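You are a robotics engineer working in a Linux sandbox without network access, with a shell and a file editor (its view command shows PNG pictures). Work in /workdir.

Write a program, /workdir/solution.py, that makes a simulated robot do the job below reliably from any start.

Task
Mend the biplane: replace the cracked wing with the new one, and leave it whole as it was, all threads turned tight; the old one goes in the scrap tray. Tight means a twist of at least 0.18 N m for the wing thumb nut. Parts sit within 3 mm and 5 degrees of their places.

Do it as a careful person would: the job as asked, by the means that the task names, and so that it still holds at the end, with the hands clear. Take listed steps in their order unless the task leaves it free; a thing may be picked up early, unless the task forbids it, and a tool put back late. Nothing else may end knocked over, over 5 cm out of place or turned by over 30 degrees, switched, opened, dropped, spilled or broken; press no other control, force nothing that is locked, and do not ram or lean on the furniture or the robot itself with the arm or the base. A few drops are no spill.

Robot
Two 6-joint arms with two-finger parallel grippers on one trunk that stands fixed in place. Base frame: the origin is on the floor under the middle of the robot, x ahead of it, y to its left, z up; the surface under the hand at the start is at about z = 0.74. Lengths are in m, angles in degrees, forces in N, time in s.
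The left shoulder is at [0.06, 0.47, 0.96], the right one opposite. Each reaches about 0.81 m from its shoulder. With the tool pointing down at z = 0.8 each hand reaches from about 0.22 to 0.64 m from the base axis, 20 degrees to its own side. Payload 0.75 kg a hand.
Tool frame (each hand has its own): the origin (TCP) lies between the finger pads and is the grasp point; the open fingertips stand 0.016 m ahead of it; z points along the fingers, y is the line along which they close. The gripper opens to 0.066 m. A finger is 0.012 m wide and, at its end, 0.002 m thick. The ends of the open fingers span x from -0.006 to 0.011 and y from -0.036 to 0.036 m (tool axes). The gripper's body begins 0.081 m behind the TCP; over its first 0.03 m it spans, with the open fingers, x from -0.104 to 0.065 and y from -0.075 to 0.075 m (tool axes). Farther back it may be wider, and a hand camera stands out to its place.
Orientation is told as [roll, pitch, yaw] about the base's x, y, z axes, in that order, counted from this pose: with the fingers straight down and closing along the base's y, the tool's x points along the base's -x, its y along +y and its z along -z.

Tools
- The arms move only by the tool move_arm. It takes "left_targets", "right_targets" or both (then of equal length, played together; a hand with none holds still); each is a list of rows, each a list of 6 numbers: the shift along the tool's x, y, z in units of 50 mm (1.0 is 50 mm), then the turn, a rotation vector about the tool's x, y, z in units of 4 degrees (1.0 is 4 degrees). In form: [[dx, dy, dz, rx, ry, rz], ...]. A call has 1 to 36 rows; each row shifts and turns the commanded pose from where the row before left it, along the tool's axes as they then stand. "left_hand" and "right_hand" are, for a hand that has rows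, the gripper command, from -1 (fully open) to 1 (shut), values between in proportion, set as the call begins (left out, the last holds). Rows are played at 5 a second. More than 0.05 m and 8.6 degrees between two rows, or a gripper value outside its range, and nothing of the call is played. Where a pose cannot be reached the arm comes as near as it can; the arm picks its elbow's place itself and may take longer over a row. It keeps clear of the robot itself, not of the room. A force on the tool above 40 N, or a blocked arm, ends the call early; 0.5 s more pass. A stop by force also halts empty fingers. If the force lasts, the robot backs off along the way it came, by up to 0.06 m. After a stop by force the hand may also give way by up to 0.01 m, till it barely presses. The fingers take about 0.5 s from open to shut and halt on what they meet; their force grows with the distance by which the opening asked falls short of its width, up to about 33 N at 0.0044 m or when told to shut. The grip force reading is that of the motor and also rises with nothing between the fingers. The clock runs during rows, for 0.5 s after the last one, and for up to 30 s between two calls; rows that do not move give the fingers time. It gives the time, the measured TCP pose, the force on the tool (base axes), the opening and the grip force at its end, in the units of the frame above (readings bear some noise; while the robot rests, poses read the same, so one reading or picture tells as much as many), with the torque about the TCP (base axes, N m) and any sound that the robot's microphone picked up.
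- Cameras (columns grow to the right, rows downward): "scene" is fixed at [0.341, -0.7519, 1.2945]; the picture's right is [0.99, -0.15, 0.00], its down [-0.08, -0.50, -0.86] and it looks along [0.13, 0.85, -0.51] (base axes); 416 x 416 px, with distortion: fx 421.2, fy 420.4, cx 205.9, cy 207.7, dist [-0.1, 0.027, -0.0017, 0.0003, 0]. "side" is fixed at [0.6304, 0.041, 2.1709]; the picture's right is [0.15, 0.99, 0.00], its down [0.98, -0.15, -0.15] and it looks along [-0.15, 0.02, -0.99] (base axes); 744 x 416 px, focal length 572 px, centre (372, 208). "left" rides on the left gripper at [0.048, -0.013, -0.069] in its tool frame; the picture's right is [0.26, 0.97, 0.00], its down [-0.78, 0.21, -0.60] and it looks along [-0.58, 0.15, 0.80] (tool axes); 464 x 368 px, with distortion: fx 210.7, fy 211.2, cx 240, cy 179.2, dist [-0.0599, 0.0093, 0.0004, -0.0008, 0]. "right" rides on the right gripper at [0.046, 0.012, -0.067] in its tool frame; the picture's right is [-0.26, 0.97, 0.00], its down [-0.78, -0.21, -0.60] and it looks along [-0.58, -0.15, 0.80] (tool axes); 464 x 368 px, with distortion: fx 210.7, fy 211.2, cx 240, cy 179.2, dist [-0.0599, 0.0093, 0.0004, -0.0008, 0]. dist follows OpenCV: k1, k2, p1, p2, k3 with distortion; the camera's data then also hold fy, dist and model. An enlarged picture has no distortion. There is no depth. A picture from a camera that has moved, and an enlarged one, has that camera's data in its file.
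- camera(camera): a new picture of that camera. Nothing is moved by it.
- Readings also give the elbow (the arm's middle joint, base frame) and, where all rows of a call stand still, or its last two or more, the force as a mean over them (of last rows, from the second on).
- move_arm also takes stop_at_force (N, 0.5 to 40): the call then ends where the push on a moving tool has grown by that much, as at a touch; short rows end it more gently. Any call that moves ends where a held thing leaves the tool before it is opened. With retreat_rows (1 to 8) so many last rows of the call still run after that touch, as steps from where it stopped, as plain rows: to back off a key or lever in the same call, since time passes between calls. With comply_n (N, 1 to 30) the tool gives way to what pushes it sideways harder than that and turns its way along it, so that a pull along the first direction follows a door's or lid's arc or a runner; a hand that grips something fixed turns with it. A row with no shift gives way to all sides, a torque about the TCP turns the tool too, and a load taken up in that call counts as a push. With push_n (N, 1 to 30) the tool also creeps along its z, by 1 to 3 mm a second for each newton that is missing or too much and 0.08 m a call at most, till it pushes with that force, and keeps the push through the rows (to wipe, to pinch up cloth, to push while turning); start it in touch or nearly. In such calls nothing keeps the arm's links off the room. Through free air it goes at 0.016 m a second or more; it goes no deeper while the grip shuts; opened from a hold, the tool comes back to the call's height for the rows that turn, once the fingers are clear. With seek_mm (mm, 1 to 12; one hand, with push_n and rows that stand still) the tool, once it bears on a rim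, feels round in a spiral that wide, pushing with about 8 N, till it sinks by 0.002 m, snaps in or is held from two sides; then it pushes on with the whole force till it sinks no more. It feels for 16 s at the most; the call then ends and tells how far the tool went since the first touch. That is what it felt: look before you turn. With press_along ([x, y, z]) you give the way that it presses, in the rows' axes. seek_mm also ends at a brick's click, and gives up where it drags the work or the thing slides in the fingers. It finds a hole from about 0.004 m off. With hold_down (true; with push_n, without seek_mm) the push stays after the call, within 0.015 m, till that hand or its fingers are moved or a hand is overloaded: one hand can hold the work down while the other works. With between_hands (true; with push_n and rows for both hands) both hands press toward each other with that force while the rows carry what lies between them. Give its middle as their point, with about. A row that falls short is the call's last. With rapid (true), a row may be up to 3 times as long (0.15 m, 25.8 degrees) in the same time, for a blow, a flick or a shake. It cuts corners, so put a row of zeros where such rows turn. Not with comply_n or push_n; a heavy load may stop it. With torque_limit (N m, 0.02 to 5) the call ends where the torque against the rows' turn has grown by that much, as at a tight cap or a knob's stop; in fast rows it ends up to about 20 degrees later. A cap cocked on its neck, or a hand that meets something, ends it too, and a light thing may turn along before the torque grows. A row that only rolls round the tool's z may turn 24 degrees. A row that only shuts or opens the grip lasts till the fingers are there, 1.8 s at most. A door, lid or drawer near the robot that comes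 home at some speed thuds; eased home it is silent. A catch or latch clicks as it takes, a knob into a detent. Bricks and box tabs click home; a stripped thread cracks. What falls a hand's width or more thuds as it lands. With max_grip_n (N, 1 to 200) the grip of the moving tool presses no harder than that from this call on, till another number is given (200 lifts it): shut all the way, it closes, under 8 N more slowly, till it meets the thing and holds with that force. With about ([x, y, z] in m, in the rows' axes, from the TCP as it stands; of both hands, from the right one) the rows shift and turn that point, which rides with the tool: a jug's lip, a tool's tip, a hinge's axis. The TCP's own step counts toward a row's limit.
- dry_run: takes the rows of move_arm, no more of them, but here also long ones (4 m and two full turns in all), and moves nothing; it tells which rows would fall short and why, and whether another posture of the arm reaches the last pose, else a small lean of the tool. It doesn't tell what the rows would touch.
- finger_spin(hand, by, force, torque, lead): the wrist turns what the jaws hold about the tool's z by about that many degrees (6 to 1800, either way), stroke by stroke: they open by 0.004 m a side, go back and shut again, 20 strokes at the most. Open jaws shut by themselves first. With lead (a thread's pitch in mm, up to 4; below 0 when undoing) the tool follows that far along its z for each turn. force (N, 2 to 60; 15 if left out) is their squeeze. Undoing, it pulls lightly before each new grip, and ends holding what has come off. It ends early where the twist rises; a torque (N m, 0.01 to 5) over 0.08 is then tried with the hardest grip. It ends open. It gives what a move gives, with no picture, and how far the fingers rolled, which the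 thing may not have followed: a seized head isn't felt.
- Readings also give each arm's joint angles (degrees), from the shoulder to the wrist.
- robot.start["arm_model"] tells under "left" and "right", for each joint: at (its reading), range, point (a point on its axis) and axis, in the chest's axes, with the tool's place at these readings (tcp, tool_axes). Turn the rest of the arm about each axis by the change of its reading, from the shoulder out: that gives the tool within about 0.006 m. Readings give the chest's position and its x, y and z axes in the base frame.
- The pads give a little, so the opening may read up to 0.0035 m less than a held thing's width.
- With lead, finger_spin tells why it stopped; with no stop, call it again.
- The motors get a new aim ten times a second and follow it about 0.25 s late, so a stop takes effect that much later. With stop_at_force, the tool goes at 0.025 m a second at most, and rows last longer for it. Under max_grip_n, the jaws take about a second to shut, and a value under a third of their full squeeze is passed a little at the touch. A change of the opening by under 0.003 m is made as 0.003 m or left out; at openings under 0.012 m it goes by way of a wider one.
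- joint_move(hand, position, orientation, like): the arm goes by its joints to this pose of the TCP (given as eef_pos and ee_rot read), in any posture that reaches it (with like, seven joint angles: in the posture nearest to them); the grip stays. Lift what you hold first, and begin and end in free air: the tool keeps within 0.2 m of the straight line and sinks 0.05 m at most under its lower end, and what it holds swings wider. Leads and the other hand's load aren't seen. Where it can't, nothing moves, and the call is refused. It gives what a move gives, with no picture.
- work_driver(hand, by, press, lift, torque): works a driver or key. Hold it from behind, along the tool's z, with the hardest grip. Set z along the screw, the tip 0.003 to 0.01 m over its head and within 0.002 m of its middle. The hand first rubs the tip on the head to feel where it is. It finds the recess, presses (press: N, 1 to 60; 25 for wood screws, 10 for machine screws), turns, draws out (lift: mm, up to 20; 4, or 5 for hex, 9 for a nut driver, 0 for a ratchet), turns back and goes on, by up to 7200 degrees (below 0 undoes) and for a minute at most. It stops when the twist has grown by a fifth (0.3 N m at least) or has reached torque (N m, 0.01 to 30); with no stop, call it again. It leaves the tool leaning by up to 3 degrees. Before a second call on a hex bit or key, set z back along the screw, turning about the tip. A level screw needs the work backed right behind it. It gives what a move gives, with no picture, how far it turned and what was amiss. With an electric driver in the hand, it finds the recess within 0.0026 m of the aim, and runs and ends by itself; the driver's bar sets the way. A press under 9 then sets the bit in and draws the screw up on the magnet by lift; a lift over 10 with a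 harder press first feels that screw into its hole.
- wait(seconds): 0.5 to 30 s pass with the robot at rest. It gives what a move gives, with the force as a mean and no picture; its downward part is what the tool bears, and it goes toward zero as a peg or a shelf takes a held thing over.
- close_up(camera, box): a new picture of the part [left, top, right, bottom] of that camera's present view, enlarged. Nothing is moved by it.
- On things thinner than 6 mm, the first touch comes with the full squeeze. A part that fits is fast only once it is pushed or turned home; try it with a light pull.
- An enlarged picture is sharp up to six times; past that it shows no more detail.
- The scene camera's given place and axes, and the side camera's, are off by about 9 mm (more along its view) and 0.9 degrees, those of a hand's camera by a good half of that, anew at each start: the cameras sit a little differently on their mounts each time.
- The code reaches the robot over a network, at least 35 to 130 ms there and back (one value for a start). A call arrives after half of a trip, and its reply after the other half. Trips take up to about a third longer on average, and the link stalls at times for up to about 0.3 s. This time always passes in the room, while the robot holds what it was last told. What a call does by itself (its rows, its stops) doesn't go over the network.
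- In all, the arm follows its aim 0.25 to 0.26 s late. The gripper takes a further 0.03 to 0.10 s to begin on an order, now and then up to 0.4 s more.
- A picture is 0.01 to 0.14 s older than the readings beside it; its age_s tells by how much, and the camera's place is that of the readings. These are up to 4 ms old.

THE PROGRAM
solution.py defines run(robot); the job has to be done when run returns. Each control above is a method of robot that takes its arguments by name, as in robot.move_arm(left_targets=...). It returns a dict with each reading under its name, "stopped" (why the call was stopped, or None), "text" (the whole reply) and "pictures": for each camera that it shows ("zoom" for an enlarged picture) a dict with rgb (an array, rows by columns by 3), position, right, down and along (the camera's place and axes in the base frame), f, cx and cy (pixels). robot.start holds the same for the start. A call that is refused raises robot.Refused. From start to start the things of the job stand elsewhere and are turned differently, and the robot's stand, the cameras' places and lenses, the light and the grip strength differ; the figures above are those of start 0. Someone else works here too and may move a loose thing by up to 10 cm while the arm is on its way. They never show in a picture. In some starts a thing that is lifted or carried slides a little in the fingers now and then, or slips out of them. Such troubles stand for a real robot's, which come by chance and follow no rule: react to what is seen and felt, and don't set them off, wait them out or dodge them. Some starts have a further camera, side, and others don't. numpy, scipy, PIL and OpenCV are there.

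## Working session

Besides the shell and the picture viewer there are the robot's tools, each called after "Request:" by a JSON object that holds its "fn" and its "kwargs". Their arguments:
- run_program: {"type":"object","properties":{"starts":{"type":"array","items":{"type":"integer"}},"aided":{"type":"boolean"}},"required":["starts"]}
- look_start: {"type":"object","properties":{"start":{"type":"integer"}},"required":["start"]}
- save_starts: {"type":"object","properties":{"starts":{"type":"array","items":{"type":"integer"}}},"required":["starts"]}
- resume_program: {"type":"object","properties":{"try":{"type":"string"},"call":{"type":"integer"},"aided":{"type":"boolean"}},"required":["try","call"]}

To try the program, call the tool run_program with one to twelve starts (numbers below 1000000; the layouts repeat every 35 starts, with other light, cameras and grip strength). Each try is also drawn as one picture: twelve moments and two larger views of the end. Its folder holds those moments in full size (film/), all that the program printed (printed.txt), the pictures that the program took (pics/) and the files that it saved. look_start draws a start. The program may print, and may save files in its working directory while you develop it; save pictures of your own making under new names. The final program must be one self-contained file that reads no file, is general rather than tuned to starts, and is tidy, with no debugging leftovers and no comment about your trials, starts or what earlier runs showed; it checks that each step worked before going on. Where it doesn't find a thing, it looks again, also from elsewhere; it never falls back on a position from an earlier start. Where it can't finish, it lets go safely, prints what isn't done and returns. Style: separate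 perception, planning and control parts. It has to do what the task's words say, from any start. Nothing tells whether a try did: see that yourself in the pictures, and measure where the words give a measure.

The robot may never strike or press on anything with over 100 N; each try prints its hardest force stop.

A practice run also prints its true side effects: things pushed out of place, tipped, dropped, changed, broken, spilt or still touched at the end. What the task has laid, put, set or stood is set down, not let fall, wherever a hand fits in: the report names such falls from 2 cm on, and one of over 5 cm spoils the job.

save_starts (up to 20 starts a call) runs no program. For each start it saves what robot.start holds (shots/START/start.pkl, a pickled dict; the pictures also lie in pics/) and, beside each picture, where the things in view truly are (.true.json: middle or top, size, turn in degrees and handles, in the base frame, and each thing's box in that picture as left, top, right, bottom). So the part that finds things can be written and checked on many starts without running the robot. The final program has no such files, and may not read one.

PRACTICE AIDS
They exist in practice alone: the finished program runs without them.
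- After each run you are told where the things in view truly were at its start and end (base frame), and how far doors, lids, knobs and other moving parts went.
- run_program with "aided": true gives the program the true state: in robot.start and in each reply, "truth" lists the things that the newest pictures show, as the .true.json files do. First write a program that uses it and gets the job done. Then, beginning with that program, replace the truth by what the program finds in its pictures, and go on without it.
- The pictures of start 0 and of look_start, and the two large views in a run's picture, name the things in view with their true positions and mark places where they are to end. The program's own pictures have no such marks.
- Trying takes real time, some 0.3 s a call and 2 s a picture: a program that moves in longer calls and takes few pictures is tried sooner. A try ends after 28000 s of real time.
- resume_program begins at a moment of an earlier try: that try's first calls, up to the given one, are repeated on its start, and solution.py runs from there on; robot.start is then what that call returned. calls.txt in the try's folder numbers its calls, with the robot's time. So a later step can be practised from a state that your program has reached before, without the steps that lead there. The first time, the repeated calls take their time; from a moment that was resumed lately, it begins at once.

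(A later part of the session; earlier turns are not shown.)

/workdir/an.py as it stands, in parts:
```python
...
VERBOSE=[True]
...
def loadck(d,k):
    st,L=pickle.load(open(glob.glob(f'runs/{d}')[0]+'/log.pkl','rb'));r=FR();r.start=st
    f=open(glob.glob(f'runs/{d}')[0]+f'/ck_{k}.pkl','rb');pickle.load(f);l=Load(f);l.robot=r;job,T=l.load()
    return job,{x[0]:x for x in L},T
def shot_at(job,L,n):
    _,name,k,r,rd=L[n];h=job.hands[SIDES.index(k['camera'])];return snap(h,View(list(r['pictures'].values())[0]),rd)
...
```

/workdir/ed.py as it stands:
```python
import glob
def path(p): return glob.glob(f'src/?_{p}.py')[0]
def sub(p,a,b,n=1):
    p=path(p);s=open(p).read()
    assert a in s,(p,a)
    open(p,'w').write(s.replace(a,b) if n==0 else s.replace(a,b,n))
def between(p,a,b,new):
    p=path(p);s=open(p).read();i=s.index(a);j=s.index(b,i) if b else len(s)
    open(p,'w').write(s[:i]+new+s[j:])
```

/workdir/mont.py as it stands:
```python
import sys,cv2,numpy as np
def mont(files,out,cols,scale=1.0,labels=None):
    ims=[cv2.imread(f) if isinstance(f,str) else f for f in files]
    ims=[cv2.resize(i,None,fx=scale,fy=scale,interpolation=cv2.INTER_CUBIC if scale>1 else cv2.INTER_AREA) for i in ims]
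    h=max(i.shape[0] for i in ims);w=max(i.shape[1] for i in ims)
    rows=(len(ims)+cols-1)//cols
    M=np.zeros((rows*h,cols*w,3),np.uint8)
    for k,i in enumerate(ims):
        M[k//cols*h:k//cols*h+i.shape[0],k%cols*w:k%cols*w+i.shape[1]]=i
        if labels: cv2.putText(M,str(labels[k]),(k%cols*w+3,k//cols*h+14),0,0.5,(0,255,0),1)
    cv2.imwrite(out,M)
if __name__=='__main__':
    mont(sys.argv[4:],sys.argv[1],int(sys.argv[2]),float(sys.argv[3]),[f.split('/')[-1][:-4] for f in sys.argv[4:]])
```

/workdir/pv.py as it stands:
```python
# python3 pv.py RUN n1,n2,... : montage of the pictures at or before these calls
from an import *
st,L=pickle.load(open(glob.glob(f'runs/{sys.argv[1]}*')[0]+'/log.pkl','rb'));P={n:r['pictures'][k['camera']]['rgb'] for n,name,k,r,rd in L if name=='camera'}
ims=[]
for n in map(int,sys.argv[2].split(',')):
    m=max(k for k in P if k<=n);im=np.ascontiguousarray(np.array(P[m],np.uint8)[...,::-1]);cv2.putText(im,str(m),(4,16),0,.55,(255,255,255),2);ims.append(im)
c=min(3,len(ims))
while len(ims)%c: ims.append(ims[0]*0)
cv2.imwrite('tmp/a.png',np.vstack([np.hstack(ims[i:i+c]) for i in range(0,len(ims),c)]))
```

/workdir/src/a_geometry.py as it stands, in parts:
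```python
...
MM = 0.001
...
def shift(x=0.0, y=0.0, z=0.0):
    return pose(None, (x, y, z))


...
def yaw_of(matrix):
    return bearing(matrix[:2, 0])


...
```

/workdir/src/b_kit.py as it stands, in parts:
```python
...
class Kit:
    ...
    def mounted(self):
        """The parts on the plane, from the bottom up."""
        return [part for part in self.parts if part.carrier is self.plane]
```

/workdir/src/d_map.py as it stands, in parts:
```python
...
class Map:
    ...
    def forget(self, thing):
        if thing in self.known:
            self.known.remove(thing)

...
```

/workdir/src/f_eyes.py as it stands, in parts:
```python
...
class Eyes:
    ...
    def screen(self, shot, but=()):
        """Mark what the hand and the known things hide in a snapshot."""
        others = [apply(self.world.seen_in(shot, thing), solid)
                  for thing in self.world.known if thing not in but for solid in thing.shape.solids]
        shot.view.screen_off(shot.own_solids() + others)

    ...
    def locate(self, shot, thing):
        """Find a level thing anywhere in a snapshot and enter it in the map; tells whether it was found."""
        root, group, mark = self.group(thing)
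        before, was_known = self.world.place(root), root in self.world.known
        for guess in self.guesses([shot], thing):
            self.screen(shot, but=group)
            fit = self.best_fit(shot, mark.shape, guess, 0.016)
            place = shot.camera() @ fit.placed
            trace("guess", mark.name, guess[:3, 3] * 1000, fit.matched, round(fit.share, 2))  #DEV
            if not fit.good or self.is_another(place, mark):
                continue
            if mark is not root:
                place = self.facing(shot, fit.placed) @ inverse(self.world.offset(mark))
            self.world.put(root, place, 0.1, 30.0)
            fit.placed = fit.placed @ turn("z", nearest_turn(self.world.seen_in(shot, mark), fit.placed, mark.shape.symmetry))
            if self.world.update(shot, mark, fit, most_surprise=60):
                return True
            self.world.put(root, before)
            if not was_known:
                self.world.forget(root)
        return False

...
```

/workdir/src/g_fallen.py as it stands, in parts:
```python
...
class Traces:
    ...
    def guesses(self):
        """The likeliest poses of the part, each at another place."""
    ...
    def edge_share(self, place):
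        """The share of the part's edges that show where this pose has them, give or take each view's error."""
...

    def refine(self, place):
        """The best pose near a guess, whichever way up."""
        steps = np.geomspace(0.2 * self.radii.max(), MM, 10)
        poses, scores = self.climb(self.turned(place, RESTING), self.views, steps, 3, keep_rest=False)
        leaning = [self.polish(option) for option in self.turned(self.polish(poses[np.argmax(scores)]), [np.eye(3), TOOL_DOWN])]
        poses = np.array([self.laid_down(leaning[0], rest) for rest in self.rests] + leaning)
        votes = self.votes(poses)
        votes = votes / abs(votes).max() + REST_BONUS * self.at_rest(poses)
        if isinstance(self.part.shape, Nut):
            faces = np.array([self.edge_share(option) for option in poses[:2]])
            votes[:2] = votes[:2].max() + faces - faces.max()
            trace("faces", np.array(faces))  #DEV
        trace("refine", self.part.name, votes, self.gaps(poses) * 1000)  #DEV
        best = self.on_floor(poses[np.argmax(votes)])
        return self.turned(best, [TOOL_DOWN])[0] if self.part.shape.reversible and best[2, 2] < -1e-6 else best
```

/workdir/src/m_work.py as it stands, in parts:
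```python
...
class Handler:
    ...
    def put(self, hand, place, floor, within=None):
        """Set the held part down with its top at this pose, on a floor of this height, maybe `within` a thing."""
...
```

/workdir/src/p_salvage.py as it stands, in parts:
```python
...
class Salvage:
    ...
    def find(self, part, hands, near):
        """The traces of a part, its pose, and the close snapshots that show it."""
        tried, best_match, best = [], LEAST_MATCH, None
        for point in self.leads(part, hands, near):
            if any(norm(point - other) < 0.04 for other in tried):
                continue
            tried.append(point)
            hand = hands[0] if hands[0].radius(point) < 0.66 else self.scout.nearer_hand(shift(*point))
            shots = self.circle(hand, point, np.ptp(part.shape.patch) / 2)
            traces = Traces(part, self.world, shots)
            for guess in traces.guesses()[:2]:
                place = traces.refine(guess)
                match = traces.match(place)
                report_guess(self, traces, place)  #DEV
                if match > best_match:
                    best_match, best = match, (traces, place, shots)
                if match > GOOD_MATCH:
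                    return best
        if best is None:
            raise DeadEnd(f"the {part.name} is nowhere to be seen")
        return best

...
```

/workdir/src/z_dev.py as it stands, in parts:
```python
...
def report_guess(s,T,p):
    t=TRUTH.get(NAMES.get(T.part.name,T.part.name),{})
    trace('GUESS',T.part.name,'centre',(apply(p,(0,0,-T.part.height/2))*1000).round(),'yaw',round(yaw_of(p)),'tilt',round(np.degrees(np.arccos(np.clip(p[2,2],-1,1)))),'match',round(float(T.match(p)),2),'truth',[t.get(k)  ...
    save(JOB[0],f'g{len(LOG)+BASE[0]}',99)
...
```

```bash
cd /workdir; cp -r src old/src_ctx7; cat > tmp/e1.py <<'EOF'
import sys; sys.path.insert(0,'.')
from ed import *
sub('fallen','''    def refine(self, place):
''','''    def certainty(self, place):
        """How well paint and edges together bear out a pose; about 1 for a true one."""
        return self.match(place) + 0.7 * (self.edge_share(place) - 0.4)

    def refine(self, place):
''')
sub('salvage','''            for guess in traces.guesses()[:2]:
                place = traces.refine(guess)
                match = traces.match(place)
                report_guess(self, traces, place)  #DEV
''','''            for guess in traces.guesses()[:1]:
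                place = traces.refine(guess)
                match = traces.certainty(place)
                report_guess(self, traces, place)  #DEV
''')
EOF
python3 tmp/e1.py; cat src/e_chart.py; python3 pv.py 045_start95 23,25,31,33; grep -n "" runs/045_start95/out.txt | head -60
```

```text
# =============================================================================
# Perception: the table from above, by colour
# =============================================================================

CELL = 4 * MM
CELLS = np.stack(np.meshgrid(np.arange(0.10, 0.92, CELL), np.arange(-0.80, 0.88, CELL), indexing="ij"), -1)
UNSEEN, OTHER, BARE, PALE = 0, 1, 2, 3
PAINTS = {"yellow": 4, "red": 5, "orange": 6}


def tones(view):
    """Each pixel's hue, saturation and lightness, taking those of the table in the same picture as the measure."""
    red, green, blue = np.moveaxis(view.blurred(0.7), -1, 0)
    hue, saturation = (green - blue) / np.maximum(red - blue, 1), (red - blue) / np.maximum(red, 1)
    brown = (red > 60) & (hue > 0.3) & (hue < 0.54) & (saturation > 0.25) & (saturation < 0.62)
    table = [np.median(tone[brown]) for tone in (hue, saturation, red)] if brown.sum() > 500 else (0.45, 0.42, 125.0)
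    return hue - table[0], saturation - table[1], red / table[2]


def classify(view, darkest=0.6):
    """Sort the pixels by their colour."""
    hue, saturation, light = tones(view)
    labels = np.full(hue.shape, OTHER, np.uint8)
    labels[(abs(hue) < 0.055) & (abs(saturation) < 0.12) & (light > 0.55) & (light < 1.4)] = BARE
    labels[(saturation < -0.2) & (light > 0.85)] = PALE
    vivid = (saturation > 0.12) & (light > darkest)
    labels[vivid & (hue > np.clip(0.3 - 0.5 * saturation, 0.1, 0.15))] = PAINTS["yellow"]
    labels[vivid & (hue < -0.22)] = PAINTS["red"]
    labels[vivid & (hue >= -0.22) & (hue < -0.03) & (saturation > 0.18)] = PAINTS["orange"]
    return labels


def morph(mask, operation, size):
    return cv2.morphologyEx(mask.astype(np.uint8), operation, np.ones((int(size),) * 2, np.uint8)) > 0


def stencil(polygon, yaw, margin=0.0):
    """A polygon, turned and widened, as a kernel of cells about its origin."""
    half = int((np.linalg.norm(polygon, axis=1).max() + 0.03) / CELL)
    corners = polygon @ turn("z", yaw)[:2, :2].T / CELL + half
    fine = np.zeros((4 * (2 * half + 1),) * 2, np.uint8)
    corners = np.rint(4 * corners[:, ::-1] + 1.5).astype(np.int32)
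    cv2.fillPoly(fine, [corners], 1)
    if margin:
        cv2.polylines(fine, [corners], True, 1, int(8 * margin / CELL))
    return cv2.resize(fine.astype(np.float32), None, fx=0.25, fy=0.25, interpolation=cv2.INTER_AREA)


class Snapshot:
    """A picture from a hand's camera, or an enlarged part of it, with the posture in which it was taken."""

    def __init__(self, hand, box=None):
        self.hand, self.side, self.joints = hand, hand.side, hand.joints()
        self.fingers = [apply(inverse(hand.mount), solid) for solid in Fingers(hand.reading("width")).solids]
        self.load, self.load_pose = hand.load, hand.load_pose
        self.view = hand.link.picture(hand.side, box)
        self._labels = None

    def camera(self, errors=None):
        return self.hand.pose(errors, self.joints) @ self.hand.mount

    def own_solids(self):
        """The fingers and what they hold, in the camera's frame."""
        held = self.load.shape.solids if self.load else []
        return self.fingers + [apply(inverse(self.hand.mount) @ self.load_pose, solid) for solid in held]

    def chart(self, z):
        """The colour that shows at each cell of a level plane."""
        if self._labels is None:
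            self._labels = classify(self.view)
        camera = self.camera()
        points = apply(inverse(camera), np.dstack([CELLS, np.full(CELLS.shape[:2], z)]))
        near = np.linalg.norm(points, axis=-1) < 2.8 * (camera[2, 3] - z)
        labels = self._labels[self.view.indices(self.view.project(points[near]))]
        chart = np.full(near.shape, UNSEEN, np.uint8)
        chart[near] = np.where(self.view.shows(points[near]), labels, UNSEEN)
        return chart


def find_patches(chart, shape, count=2):
    """Where the shape's patch of paint stands out from its surroundings: score, x, y and yaw of the best places."""
    painted = chart == PAINTS[shape.paint]
    inside = np.where(painted, 1.0, np.where(chart == UNSEEN, 0.0, -0.6)).astype(np.float32)
    around = np.select([painted | (chart == PALE), chart == BARE, chart == OTHER], [-1.0, 1.0, 0.5]).astype(np.float32)
    yaws, scores = np.arange(0.0, shape.symmetry, 6.0), []
    for yaw in yaws:
        body = stencil(shape.patch, yaw)
        ring = stencil(shape.patch, yaw, 12 * MM) - stencil(shape.patch, yaw, 3 * MM)
        fill = cv2.filter2D(inside, -1, body / body.sum(), borderType=cv2.BORDER_CONSTANT)
        frame = cv2.filter2D(around, -1, ring / ring.sum(), borderType=cv2.BORDER_CONSTANT)
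        scores.append(np.where(fill > 0.25, fill + frame, 0.0))
    best, best_yaw = np.max(scores, 0), yaws[np.argmax(scores, 0)]
    found = []
    while len(found) < count and best.max() > 0.6:
        cell = np.unravel_index(np.argmax(best), best.shape)
        found.append((float(best[cell]), *CELLS[cell], best_yaw[cell]))
        best[np.linalg.norm(CELLS - CELLS[cell], axis=-1) < 0.05] = 0
    return found


def chart_heights(charts):
    """A rough height above the table for each cell: none where it shows bare, much where something pale stands on it."""
    charts = np.array(charts)
    bare = (charts == BARE).sum(0) > 0.45 * (charts != UNSEEN).sum(0)
    bare = morph(morph(bare, cv2.MORPH_CLOSE, 3), cv2.MORPH_OPEN, 7)
    pale = morph(morph((charts == PALE).any(0) & ~bare, cv2.MORPH_OPEN, 3), cv2.MORPH_CLOSE, 21)
    outline = np.zeros(bare.shape, np.uint8)
    if bare.any():
        cv2.fillConvexPoly(outline, cv2.convexHull(cv2.findNonZero(bare.astype(np.uint8))), 1)
    return np.where(pale & morph(outline, cv2.MORPH_ERODE, 7), 0.3, np.where(bare, 0.0, 0.03)).astype(np.float32)


1:0 ##### PLAN {'step': 4, 'k': 1, 'u': 0.01709062085549684}
2:0 ===== 0 find the things t 0.0
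3:1 move left [ 299.61  470.02 1070.  ] [ 0.01  1.02 -1.5  -0.2   0.3  -0.1 ] [-1.5, -1.0, -0.5]
4:2 move right [ 339.76  -41.94 1070.  ] [-0.34  1.06  0.2   0.2  -0.2   0.1 ] [-7.2, -11.3, -7.5]
5:3 move right [ 279.99  -99.98 1070.  ] [-0.51 -1.68  1.6   0.1   0.1  -0.01] [-0.4, 0.6, -0.6]
6:5 move right [ 309.99  -99.98 1070.  ] [-0.21 -0.28  0.9  -0.19 -0.4   0.03] [2.7, 5.6, 3.3]
7:7 move right [ 309.99 -469.98 1070.  ] [ 0.19  1.02 -2.4   0.    0.3  -0.  ] [-0.6, 0.4, 1.6]
8:9 move right [ 279.99 -469.98 1070.  ] [-0.81  0.22  2.4  -0.   -0.6   0.  ] [2.6, 0.0, -2.3]
9:11 move left [ 279.61  100.02 1070.  ] [ 0.51 -0.48  2.3  -0.2  -0.2   0.23] [1.9, -1.5, 0.3]
10:13 move left [ 309.61  100.02 1070.  ] [ 0.01 -0.78 -0.3   0.09 -0.2  -0.26] [0.0, -0.4, 0.9]
11:15 move left [ 309.61  470.02 1070.  ] [ 0.81  0.22 -1.2  -0.    0.2  -0.1 ] [-1.6, 1.1, 0.0]
12:17 move left [ 279.61  470.02 1070.  ] [-0.89 -0.08  2.2   0.2  -0.5   0.37] [-1.6, 0.4, -2.7]
13:19 move left [452. 388. 960.] [ 1.5  -0.6   1.8  -0.1  -0.49 -0.11] [-1.6, 1.1, -2.2]
14:20 guess new wing [448. 384. 760.] 296 0.98
15:20 update new wing 296 0.98 [ 0.08  0.03 -0.29 -2.33 -1.19 -0.01] 1.4
16:21 move left [ 444.98  383.74 1046.  ] [-0.39  0.33 -0.13  0.08  0.08 -0.01] [-0.5, -0.4, -0.3]
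17:22 move left [ 384.  164. 1046.] [ 0.86 -0.4  -0.59 -0.16  0.02  0.16] [-6.9, 6.7, -5.7]
18:23 guess upper wing [384. 164. 846.] 117 0.21
19:23 guess upper wing [436. 164. 846.] 131 0.24
20:24 move left [ 384.  164. 1046.] [-0.34  1.41  1.18  0.01 -0.1   0.17] [-0.6, -0.6, -2.5]
21:25 guess upper wing [384. 164. 846.] 118 0.21
22:25 guess upper wing [436. 164. 846.] 141 0.29
23:26 move left [ 404.  368. 1046.] [-0.86 -0.98 -1.08  0.06  0.3  -0.11] [-0.9, 0.5, -0.8]
24:27 guess upper wing [428. 160. 846.] 73 0.09
25:27 guess upper wing [348. 160. 846.] 78 0.0
26:28 move left [ 404.  368. 1046.] [-0.43  0.7   2.25 -0.09 -0.42  0.01] [6.3, -1.1, 0.7]
27:30 move left [ 476.  156. 1046.] [ 1.98  0.98 -1.2  -0.2   0.26 -0.02] [3.9, -4.1, 2.8]
28:31 guess upper wing [388. 164. 846.] 61 0.2
29:31 guess upper wing [440. 164. 846.] 84 0.29
30:32 move left [ 476.  156. 1046.] [-0.33  0.8  -0.04  0.23  0.11  0.12] [10.4, -7.3, 5.9]
31:33 guess upper wing [452. 244. 846.] 65 0.23
32:33 guess upper wing [388. 164. 846.] 68 0.19
33:33 SETBACK the biplane is nowhere to be seen [0. 0. 0.]
34:34 move left [ 468.35  161.23 1070.  ] [-0.51  0.24 -1.43  0.11  0.27  0.03] [8.9, -7.7, 5.5]
35:35 move left [ 299.61  470.02 1070.  ] [ 1.05 -0.77 -2.25 -0.04  0.6  -0.26] [-1.2, -0.1, 0.2]
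36:36 move right [ 279.99  -99.98 1070.  ] [-0.21  1.02 -0.    0.2   0.2  -0.03] [-6.0, -9.9, -6.3]
37:38 move right [ 309.99  -99.98 1070.  ] [ 0.29 -1.58  0.8  -0.09 -0.2  -0.04] [3.0, 6.4, 3.5]
38:40 move right [ 309.99 -469.98 1070.  ] [ 0.29  0.02 -2.8  -0.    0.4  -0.2 ] [-1.5, 0.9, 0.9]
39:42 move right [ 279.99 -469.98 1070.  ] [-1.21  0.42  2.8  -0.1  -0.5   0.31] [2.6, 0.5, -0.7]
40:44 move left [ 279.61  100.02 1070.  ] [ 0.85 -1.17 -0.36 -0.04 -0.08  0.07] [-5.8, 8.2, -5.7]
41:46 move left [ 309.61  100.02 1070.  ] [-0.18  0.86  1.75  0.09 -0.46  0.04] [1.0, -2.3, 0.3]
42:48 move left [ 309.61  470.02 1070.  ] [ 0.7  -0.73 -2.4   0.1   0.31 -0.19] [-1.8, 1.0, 1.8]
43:50 move left [ 279.61  470.02 1070.  ] [-1.05 -0.33  2.18 -0.11 -0.4   0.08] [2.9, -0.1, 0.9]
44:52 move left [432. 372. 960.] [ 0.5  -0.85  1.63 -0.11 -0.38 -0.18] [-1.8, 0.7, -2.2]
45:53 guess new wing [436. 376. 760.] 296 0.98
46:53 update new wing 296 0.98 [-0.    0.   -0.37 -0.55  0.15  0.  ] 0.8
47:54 move left [ 431.9   373.05 1046.  ] [ 1.09 -0.29 -0.25  0.05  0.29  0.05] [-3.4, 0.6, -3.5]
48:55 move left [ 388.  168. 1046.] [-0.49 -0.3   0.37 -0.   -0.03  0.  ] [3.2, -2.4, 1.0]
49:56 guess upper wing [384. 164. 846.] 114 0.2
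50:56 guess upper wing [436. 164. 846.] 132 0.24
51:57 move left [ 388.  168. 1046.] [-0.38 -0.22 -1.03  0.09  0.08 -0.07] [-2.9, 2.0, -1.9]
52:58 guess upper wing [384. 164. 846.] 120 0.26
53:58 guess upper wing [436. 164. 846.] 134 0.25
54:59 move left [ 396.  248. 1046.] [-0.53 -0.31 -1.1   0.06  0.05  0.08] [1.9, -1.0, 0.1]
55:60 guess upper wing [388. 168. 846.] 126 0.27
56:60 guess upper wing [440. 168. 846.] 137 0.29
57:61 move left [ 396.  248. 1046.] [-0.2   0.16  1.47 -0.24 -0.21  0.09] [4.8, -3.2, 0.7]
58:62 guess upper wing [392. 168. 846.] 111 0.65
59:62 facing [(83, np.float64(0.76)), (70, np.float64(0.51))]
60:62 update upper wing 111 0.65 [ 0.    0.    0.3   0.76 -0.6   0.  ] 0.7
```

View /workdir/tmp/a.png

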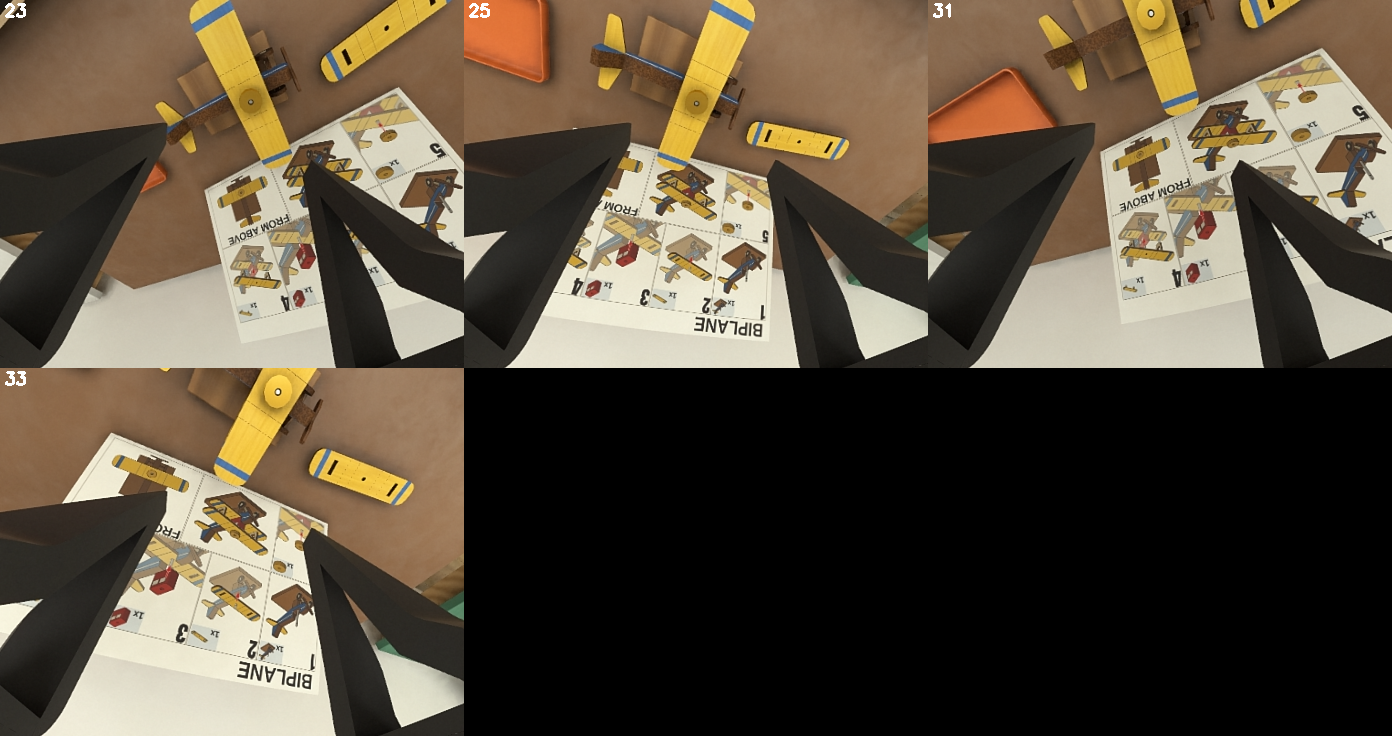

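```bash
cd /workdir; cat an.py | head -60; cat tmp/f1.py | head -30; grep -n "class Wing" -A45 src/b_kit.py
```

```text
import pickle,sys,glob,os,numpy as np
src=''.join(open(f).read() for f in sorted(glob.glob('src/[a-y]_*.py')))
exec(compile(src,'all','exec'))
np.set_printoptions(precision=3, suppress=True, linewidth=200)
from mont import mont
S6=np.array([1000,1000,1000,57.3,57.3,57.3])
def bgr(v): return v.rgb[...,::-1].astype(np.uint8).copy()
def draw(v,items,k=2,crop=None):
    im=cv2.resize(bgr(v),None,fx=k,fy=k,interpolation=cv2.INTER_CUBIC)
    for shape,placed,screens in items:
        if screens is not None: v.screens=screens
        E=shape.edges(inverse(placed)[:3,3]);P=apply(placed,E[:,:3]);sh=v.shows(P);px,nm,fo=find_edges(v,E,placed,2,.7);U=v.project(P)
        ok=fo&(abs(((U-px)*nm).sum(1))<.8)
        for u,s,o in zip(U,sh,ok): cv2.circle(im,(int((u[0]+.5)*k),int((u[1]+.5)*k)),1,(255,0,255) if not s else (0,255,0) if o else (0,0,255),-1)
    return im if crop is None else im[crop[1]*k:crop[3]*k,crop[0]*k:crop[2]*k]
def trace(*a):
    if VERBOSE[0]: print(*a)
VERBOSE=[True]
def extra(r): return ''
class FR: pass
def loadrun(d):
    st,L=pickle.load(open(glob.glob(f'runs/{d}')[0]+'/log.pkl','rb')); r=FR(); r.start=st
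    T={}
    for x in [st]+[l[3] for l in L]:
        for t in x.get('truth') or []:
            if 'centre' in t: T.setdefault(t['name'],t)
    return Link(r),L,T
def tpose(t): return flat(t['centre'][0], t['centre'][1], t['foot_top_z'][1], t['yaw'])
def pics(L): return [(n,k['camera'],View(r['pictures'][k['camera']]),rd) for n,name,k,r,rd in L if name=='camera']
def snap(h,v,rd):
    h.link.readings=rd;h.link.picture=lambda c,b=None:v;return Snapshot(h)
import io
class Load(pickle.Unpickler):
    def persistent_load(self,n): return self.robot if n=='robot' else None if n=='none' else globals()[n]
def loadck(d,k):
    st,L=pickle.load(open(glob.glob(f'runs/{d}')[0]+'/log.pkl','rb'));r=FR();r.start=st
    f=open(glob.glob(f'runs/{d}')[0]+f'/ck_{k}.pkl','rb');pickle.load(f);l=Load(f);l.robot=r;job,T=l.load()
    return job,{x[0]:x for x in L},T
def shot_at(job,L,n):
    _,name,k,r,rd=L[n];h=job.hands[SIDES.index(k['camera'])];return snap(h,View(list(r['pictures'].values())[0]),rd)
def probe(*a): pass
import sys,time; sys.path.insert(0,'.')
from an import *
def fresh(job):
    k=Kit()
    for a,b in zip(job.kit.things,k.things): a.shape=b.shape
def panel(T,place,size=300):
    ims=[]
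    for v,cam,ev,_ in T.views:
        e=np.dstack([ev<-.1,ev>.1,ev>.1]).astype(np.uint8)*np.array([90,255,255],np.uint8)
        im=bgr(v);P=inverse(cam)@place
        for s in T.part.shape.solids:
            u=v.project(apply(P,s));h=cv2.convexHull((u*16).astype(np.int32))
            cv2.polylines(e,[h],True,(255,0,255),1,cv2.LINE_AA,4)
        u=v.project(apply(P,[(0,0,0),(0,0,.02)])).astype(int);cv2.line(e,tuple(u[0]),tuple(u[1]),(0,255,0),1)
        U=v.project(apply(P,np.vstack(T.part.shape.solids)));c=(U.min(0)+U.max(0))/2;r=np.ptp(U,axis=0).max()*.9
        M=np.array([[size/2/r,0,size/2-c[0]*size/2/r],[0,size/2/r,size/2-c[1]*size/2/r]])
        ims+=[cv2.warpAffine(x,M,(size,size)) for x in (im,e)]
    ims=ims[:6]
    while len(ims)<6: ims.append(ims[0]*0)
    return np.hstack(ims)
def desc(T,p): return (apply(p,(0,0,-T.part.height/2))*1000).round(0),'z',p[:3,2].round(2),'yaw',round(yaw_of(p)),'match',round(T.match(p),2)
NAMES={'biplane':'biplane fuselage','cabin':'red cabin block','thumb nut':'wing thumb nut'}
def gcase(run,n,part):
    job,L,Tr=loadck(run,f'g{n}');fresh(job);part=getattr(job.kit,part)
    calls=[];k=n
    while len(calls)<3:
        if L[k][1]=='close_up': calls.append(k);k-=1
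        elif L[k][1]=='camera': calls.append(k)
        k-=1
    shots=[shot_at(job,L,c) for c in calls[::-1]]
105:class Wing(Shape):
106-    """A board with rounded tips, a stripe near each, and fine rib lines that show from close by."""
107-
108-    RIBS_SHOW_WITHIN = 0.14
109-
110-    def __init__(self, half_span, strutted, cracked_at=np.inf):
111-        edges, ribs = hole_edges(3.3, YELLOW), []
112-        for a in (1, -1):
113-            for b in (1, -1):
114-                edges += segment((0, b * 23, 0), (a * (half_span - 22), b * 23, 0), (0, -b, 0), YELLOW, step=3)
115-                middle = np.array([a * (half_span - 15), b * 8, 0])
116-                tip = [middle + 15 * np.array([a * np.cos(t), b * np.sin(t), 0]) for t in np.radians([0, 30, 60])]
117-                for p, q in zip(tip, tip[1:]):
118-                    edges += segment(p, q, middle - p, YELLOW)
119-                for x in (a * 22 + b * 0.55, a * 40 + b * 0.55):
120-                    ribs += segment((x, -21, 0), (x, 21, 0), (b, 0, 0), YELLOW, step=5)
121-                if not strutted:
122-                    edges += segment((a * (62 + b * 3.4), -12.4, 0), (a * (62 + b * 3.4), 12.4, 0), (a * b, 0, 0), YELLOW)
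123-                    edges += segment((a * 58.6, b * 12.4, 0), (a * 65.4, b * 12.4, 0), (0, b, 0), YELLOW)
124-            edges += segment((a * half_span, -8, 0), (a * half_span, 8, 0), (-a, 0, 0), YELLOW)
125-            for inset, side in ((22.35, -a), (13.5, a)):
126-                x = a * (half_span - inset)
127-                edges += segment((x, -20.5, 0), (x, 20.5, 0), (side, 0, 0), YELLOW)
128-        solids = [block((-half_span, half_span), (-23, 23), (-6, 0))]
129-        skin, self.reversible = [], not strutted
130-        self.rests = [(0, 0, 1), (0, 0, -1), (0, 36, 8)] if strutted else [(0, 0, 1), (0, 1, 0)]
131-        for z, facing in ((0, 1), (-6, -1)):
132-            skin += face_spots(rounded(half_span, 23, 15), z, facing, 5.5)
133-            skin += spots([(a * (half_span - 18), y, z) for a in (1, -1) for y in range(-15, 16, 6)], (0, 0, facing), -100)
134-        self.pinches = [((x, 0, -3), (0, 1, 0), 46) for x in (0, 28, -28, 80, -80)]
135-        self.pinches += [((x, y, -3), (0, 0, 1), 6) for x in (20, -20, 80, -80) for y in (13, -13)]
136-        for x in (-62, 62) * strutted:
137-            solids.append(np.vstack([block((x - 3, x + 3), (-15, 15), (-42, -6)), block((x - 3, x + 3), (-12, 12), (-48, -42))]))
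138-            skin += spots([(x, y, z) for y in (-11, 11) for z in (-8, -14, -20)], (0, 0, -1), -120)
139-            self.pinches += [((x, y, -39), (1, 0, 0), 6) for y in (-9, 0, 9)]
140-        self.skin = np.array(skin)
141-        edges, self.ribs = (np.array([sample for sample in samples if sample[0] < cracked_at * MM]) for samples in (edges, ribs))
142-        super().__init__("yellow", rounded(half_span, 23, 15), solids, edges, 360.0 if np.isfinite(cracked_at) else 180.0)
143-
144-    def edges(self, eye):
145-        return np.vstack([self.samples, self.ribs[np.linalg.norm(self.ribs[:, :3] - eye, axis=1) < self.RIBS_SHOW_WITHIN]])
146-
147-
148-class Nut(Shape):
149-    """A twelve-sided knob on a collar."""
150-
```

```bash
cd /workdir; cat > tmp/e2.py <<'EOF'
import sys; sys.path.insert(0,'.')
from ed import *
sub('eyes','''        for guess in self.guesses([shot], thing):
            self.screen(shot, but=group)
''','''        slides = (0.0, 0.025, -0.025) if mark in self.kit.wings else (0.0,)
        for guess in [guess @ shift(x=slide) for guess in self.guesses([shot], thing) for slide in slides]:
            self.screen(shot, but=group)
''')
EOF
python3 tmp/e2.py; cat > tmp/l1.py <<'EOF'
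import sys,time; sys.path.insert(0,'.')
from an import *
for n in (23,25,27,31,33):
    job,L,Tr=loadck('045_start95',0);kit,world=job.kit,job.world
    for part in kit.mounted():
        world.put(part, np.eye(4), 0.3 * MM, 2.0);world.forget(part)
    VERBOSE[0]=False
    print(job.eyes.locate(shot_at(job,L,20),kit.new_wing))
    VERBOSE[0]=True
    t=time.time();ok=job.eyes.locate(shot_at(job,L,n),kit.plane);print(n,ok,world.place(kit.plane)[:3,3]*1000,yaw_of(world.place(kit.plane)),round(time.time()-t,1))
print(Tr['upper wing'])
EOF
python3 tmp/l1.py
```

```text
True
guess upper wing [384. 164. 846.] 117 0.21
guess upper wing [409. 164. 846.] 224 0.88
facing [(54, np.float64(0.31)), (108, np.float64(0.72))]
update upper wing 224 0.88 [-0.008  0.009  0.341  0.588 -1.358  0.01 ] 5.7
23 True [420.896 160.939 798.   ] 177.87749021473797 1.2
True
guess upper wing [384. 164. 846.] 118 0.21
guess upper wing [409. 164. 846.] 223 0.89
facing [(67, np.float64(0.48)), (113, np.float64(0.77))]
update upper wing 223 0.89 [-0.007  0.003  0.655 -0.624 -1.417 -0.001] 5.8
25 True [421.658 160.879 798.   ] 178.29193229081682 1.1
True
guess upper wing [428. 160. 846.] 73 0.09
guess upper wing [453. 160. 846.] 73 0.09
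guess upper wing [403. 160. 846.] 80 0.0
guess upper wing [348. 160. 846.] 78 0.0
guess upper wing [373. 160. 846.] 79 0.0
guess upper wing [323. 160. 846.] 61 0.09
27 False [  0.   0. 798.] 0.0 1.8
True
guess upper wing [388. 164. 846.] 61 0.2
guess upper wing [413. 164. 846.] 141 0.95
facing [(23, np.float64(0.62)), (82, np.float64(0.83))]
update upper wing 141 0.95 [ 0.003  0.011  2.515 -0.249 -0.866 -0.001] 2.1
31 True [418.138 160.365 798.   ] 178.18850704401046 1.0
True
guess upper wing [452. 244. 846.] 65 0.23
guess upper wing [446.802 268.454 846.   ] 89 0.31
guess upper wing [457.198 219.546 846.   ] 40 0.13
guess upper wing [388. 164. 846.] 68 0.19
guess upper wing [413. 164. 846.] 135 0.87
facing [(41, np.float64(0.42)), (36, np.float64(0.68))]
update upper wing 135 0.87 [ 0.005  0.047  3.71   0.122 -1.147  0.005] 3.8
33 True [420.412 160.54  798.   ] 178.23754043424944 1.8
{'name': 'upper wing', 'centre': [0.421, 0.168, 0.822], 'size': [0.224, 0.046, 0.048], 'yaw': 178.0, 'tilt': 0, 'foot_top_z': [0.798, 0.846]}
```

```bash
cd /workdir; awk '$1>=355 && $1<=445' runs/045_start89/out.txt | grep -v " update " | cut -c1-200
```

```text
355 PROBE hover cabin off [-0.2  1. ] z [0.864, 0.9] yaw 0.0 tilt 1 plane [0.399, 0.026, 0.799] -169.0 0
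357 load cabin 116 0.94 [-0.1  -0.02  0.05 -0.01 -0.21  0.2 ]
357 dip cabin 3.4 off [ 0.31 -0.24] pivot 0.6 [0.3, -1.3, 3.5]
358 move left [392.16  58.92 836.74] [-0.36  0.27 -1.93  0.21  0.11  0.35] [1.7, -1.0, -1.0]
359 load cabin 94 0.78 [ 0.24 -0.    0.04  0.21  0.61 -0.36]
359 seat cabin -0.0 [1.7, -1.0, -1.0]
361 move left [392.82  58.96 878.77] [ 0.23 -0.99 -0.76  0.17  0.22 -0.02] [2.2, -1.7, 0.3]
362 rise of cabin 93 0.1503199208608974
363 PROBE released cabin off [-0.4  0.1] z [0.804, 0.84] yaw -1.0 tilt 0 plane [0.399, 0.026, 0.799] -169.0 0
363 ===== 8 put on the upper wing t 634.2
364 move left [392.58  59.97 930.  ] [ 1.22 -1.78  0.61  0.01 -0.02 -0.09] [3.2, -4.2, 1.0]
365 move left [531.41 278.89 930.  ] [-1.67 -1.75 -3.2   0.07  0.11 -0.22] [0.2, 0.8, 0.1]
366 move left [531.41 278.89 907.  ] [-0.36  1.75  0.8   0.1   0.2   0.11] [3.0, -1.1, 0.4]
368 move left [530.75 278.96 812.  ] [ 0.18 -1.87 -1.62  0.   -0.04  0.17] [-4.9, 2.7, -1.7]
370 move left [530.53 278.88 787.  ] [ 0.35 -0.5  -0.46  0.19 -0.22 -0.23] [-2.9, 0.5, -0.4]
370 servo 0 0 [ 0.51 -0.33 -0.46] [ 0.19 -0.22 -0.23]
372 move left [530.47 279.68 807.66] [ 0.32  0.05  3.79 -0.08 -0.18  0.03] [11.5, -4.9, -2.4]
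373 load upper wing 181 0.93 [-0.09 -0.2   0.45  1.65 -0.19  0.3 ]
374 move left [530.15 279.63 930.  ] [ 0.4  -0.11  2.63 -0.11 -0.38  0.16] [1.8, -0.6, -2.2]
375 move left [372.22  -5.67 930.  ] [-0.45  0.5  -3.8   0.13  0.24  0.04] [6.5, -11.1, 2.1]
376 move left [372.22  -5.67 914.49] [ 0.38  0.1   4.83 -0.27 -0.26  0.16] [-3.1, 6.5, -4.7]
377 load upper wing 176 0.9 [-0.01 -0.03 -0.09  0.19 -0.22 -0.07]
378 move left [360.98  52.98 916.09] [ 1.31 -1.52  1.27 -0.16  0.09 -0.08] [-0.2, 0.4, -3.4]
379 load upper wing 176 0.91 [-0.01  0.01  0.   -0.04 -0.03  0.01]
380 move left [360.91  52.97 867.57] [ 0.65  0.3  -1.39 -0.04 -0.05  0.06] [1.0, -1.6, -1.8]
381 load upper wing 181 0.93 [ 0.07 -0.04  0.05  0.09  0.02  0.04]
385 servo 4 0 [-0.25 -0.34  0.09] [-0.01 -0.26  0.12]
386 load upper wing 181 0.93 [ 0.02  0.   -0.03  0.04 -0.06  0.  ]
386 lined up 1 [-0.46  0.09  0.13] [0.55 0.03 0.1 ]
387 PROBE hover upper wing off [-1.2  1.2] z [0.82, 0.87] yaw 0.0 tilt 1 plane [0.399, 0.026, 0.799] -169.0 0
389 load upper wing 181 0.93 [-0.07  0.    0.02 -0.05 -0.03 -0.  ]
389 dip upper wing 3.1 off [ 0.03 -0.35] pivot 1.9 [-5.1, 4.3, 0.7]
390 move left [360.91  53.07 843.  ] [-0.67  0.74 -6.51  0.18  0.03 -0.23] [-3.0, 5.4, 0.8]
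391 load upper wing 176 0.9 [ 0.36 -0.02  1.89  0.1   3.14  0.02]
391 seat upper wing 6.4 [-3.0, 5.4, 0.8]
392 move left [361.16  53.11 840.17] [-0.53  1.23 -9.54  0.42  0.4  -0.45] [-1.0, 0.1, 4.6]
393 load upper wing 173 0.89 [ 0.17 -0.03  0.95  0.21  1.59 -0.01]
393 seat upper wing 6.1 [-1.0, 0.1, 4.6]
394 PROBE caught upper wing off [-1.4  0.3] z [0.801, 0.856] yaw 1.0 tilt 2 plane [0.399, 0.026, 0.799] -169.0 0
395 move left [361.28  53.11 856.01] [-0.04  0.41 -1.98  0.19 -0.01  0.01] [0.0, -0.8, -0.3]
396 load upper wing 178 0.92 [ 0.03  0.    0.09 -0.05  0.11  0.02]
398 move left [361.9   52.37 856.93] [-0.03  0.23 -3.75  0.05  0.09 -0.2 ] [-5.4, 7.0, -1.6]
399 move left [361.9   52.37 856.93] [-0.24  0.42 -3.24  0.12  0.21 -0.3 ] [-1.0, 1.0, 2.0]
401 move left [361.9   52.37 856.93] [-0.93  0.91 -1.54  0.16  0.11  0.4 ] [-1.7, 2.3, -1.2]
405 servo 9 3 [-0.1  -0.08 -0.03] [0.14 0.2  0.4 ]
406 load upper wing 176 0.85 [ 1.42  0.13  5.78  0.18  9.55 -0.23]
407 move left [362.97  52.97 854.8 ] [ 1.79  1.35 -1.79  0.07  0.21  0.35] [-4.6, 5.9, -1.1]
415 servo 9 1 [-0.09 -0.06 -1.13] [0.09 0.16 0.23]
416 load upper wing 165 0.74 [ 0.69  0.01  3.17  0.27  5.31 -0.05]
416 lined up 2 [ 0.03  0.57 -4.2 ] [-0.1   5.85  0.45]
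417 PROBE hover upper wing off [-2.2  1.4] z [0.804, 0.875] yaw 0.0 tilt 6 plane [0.4, 0.027, 0.799] -169.0 0
419 load upper wing 159 0.69 [ 0.37 -0.02  1.92 -0.04  3.1  -0.03]
419 dip upper wing -1.1 off [-0.42  0.69] pivot 22.3 [-8.4, 8.3, 9.1]
420 PROBE blocked upper wing off [-2.4  0.4] z [0.79, 0.87] yaw 1.0 tilt 8 plane [0.4, 0.027, 0.799] -169.0 0
422 move left [363.15  53.57 885.46] [ 0.57 -1.23  3.67 -0.19 -0.04  0.  ] [-2.3, 3.5, -2.3]
423 PROBE unseated upper wing off [-0.4  0.1] z [0.798, 0.846] yaw 1.0 tilt 0 plane [0.4, 0.027, 0.799] -169.0 0
423 SETBACK the upper wing may not sit on its seat [389.48  59.74 846.  ]
424 move left [362.58  54.8  930.  ] [-0.56  0.5   0.8  -0.13  0.09 -0.09] [-2.8, 3.2, -2.6]
425 move left [493.64  95.13 930.  ] [ 0.5  -0.97 -3.21  0.29  0.12  0.08] [-13.0, 9.6, -2.8]
426 no sight new wing 97 0.32
427 move left [320.6 145.5 930. ] [-2.4   0.49  2.2  -0.05 -0.11  0.26] [1.1, -0.3, -0.9]
428 no sight new wing 91 0.45
429 move left [332.45 -34.32 930.  ] [-1.59  0.24  2.77 -0.   -0.18 -0.15] [1.6, -3.0, 0.4]
430 no sight new wing 126 0.46
430 no sight thumb nut 44 0.52
430 refine upper wing [1.03 0.88 0.52 1.   0.83] [ 58.42 100.    92.09  56.55  99.59]
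430 GUESS upper wing centre [389.  63. 822.] yaw 11 tilt 0 match 0.7 truth [[0.394, 0.06, 0.822], -168.0, 0]
430 refine upper wing [0.73 0.56 0.65 1.   0.77] [ 2.92 53.93 55.34 -1.79  0.57]
430 GUESS upper wing centre [439.  20. 790.] yaw -141 tilt 46 match 0.43 truth [[0.394, 0.06, 0.822], -168.0, 0]
431 move left [ 306.15   18.17 1070.  ] [ 0.33 -1.14 -5.35  0.38  0.17 -0.11] [-6.6, 13.1, -6.4]
432 move left [ 418.18  107.5  1070.  ] [ 0.22  1.02  3.55 -0.13 -0.09 -0.  ] [2.6, -2.8, 1.4]
433 no sight new wing 85 0.21
434 move left [ 351.91  106.52 1070.  ] [-2.29  0.67  4.92 -0.32 -0.21  0.11] [10.0, -9.9, 5.1]
435 no sight new wing 171 0.4
436 move left [ 336.66   42.02 1070.  ] [ 0.    0.31 -3.08  0.07  0.12  0.04] [4.8, -8.3, 5.4]
437 no sight new wing 147 0.49
437 candidate [426.89  67.14 838.71] 0.27
438 move left [512.8  121.13 948.71] [ 0.46  0.43  6.46 -0.31 -0.35  0.15] [14.7, -11.1, 1.5]
439 no sight new wing 84 0.26
440 move left [352.82 148.47 948.71] [ 1.17  1.17  1.31  0.02 -0.13 -0.03] [3.5, -2.0, -0.6]
441 no sight cracked wing 47 0.38
442 move left [365.12 -13.36 948.71] [ 0.8  -0.64 -2.87  0.1  -0.05 -0.04] [-2.8, 5.4, -1.9]
443 no sight new wing 110 0.39
443 refine upper wing [1.08 0.94 0.45 1.   0.87] [ 57.28 100.03  98.67  56.87  98.53]
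443 GUESS upper wing centre [390.  62. 821.] yaw 11 tilt 0 match 0.61 truth [[0.394, 0.06, 0.822], -168.0, 0]
443 refine upper wing [0.85 1.08 0.65 0.69 0.59] [ 58.18 100.71  56.81  22.42  24.1 ]
443 GUESS upper wing centre [418.  69. 865.] yaw -169 tilt 180 match 0.36 truth [[0.394, 0.06, 0.822], -168.0, 0]
443 candidate [409.84  29.45 803.56] 0.53
444 move left [ 333.01   37.52 1070.  ] [-0.94 -0.17  5.82 -0.51 -0.07 -0.08] [-1.2, 2.8, -4.4]
445 move left [ 279.9  100.1 1070. ] [1.03 1.49 0.57 0.06 0.23 0.1 ] [2.9, -4.9, 2.1]
```

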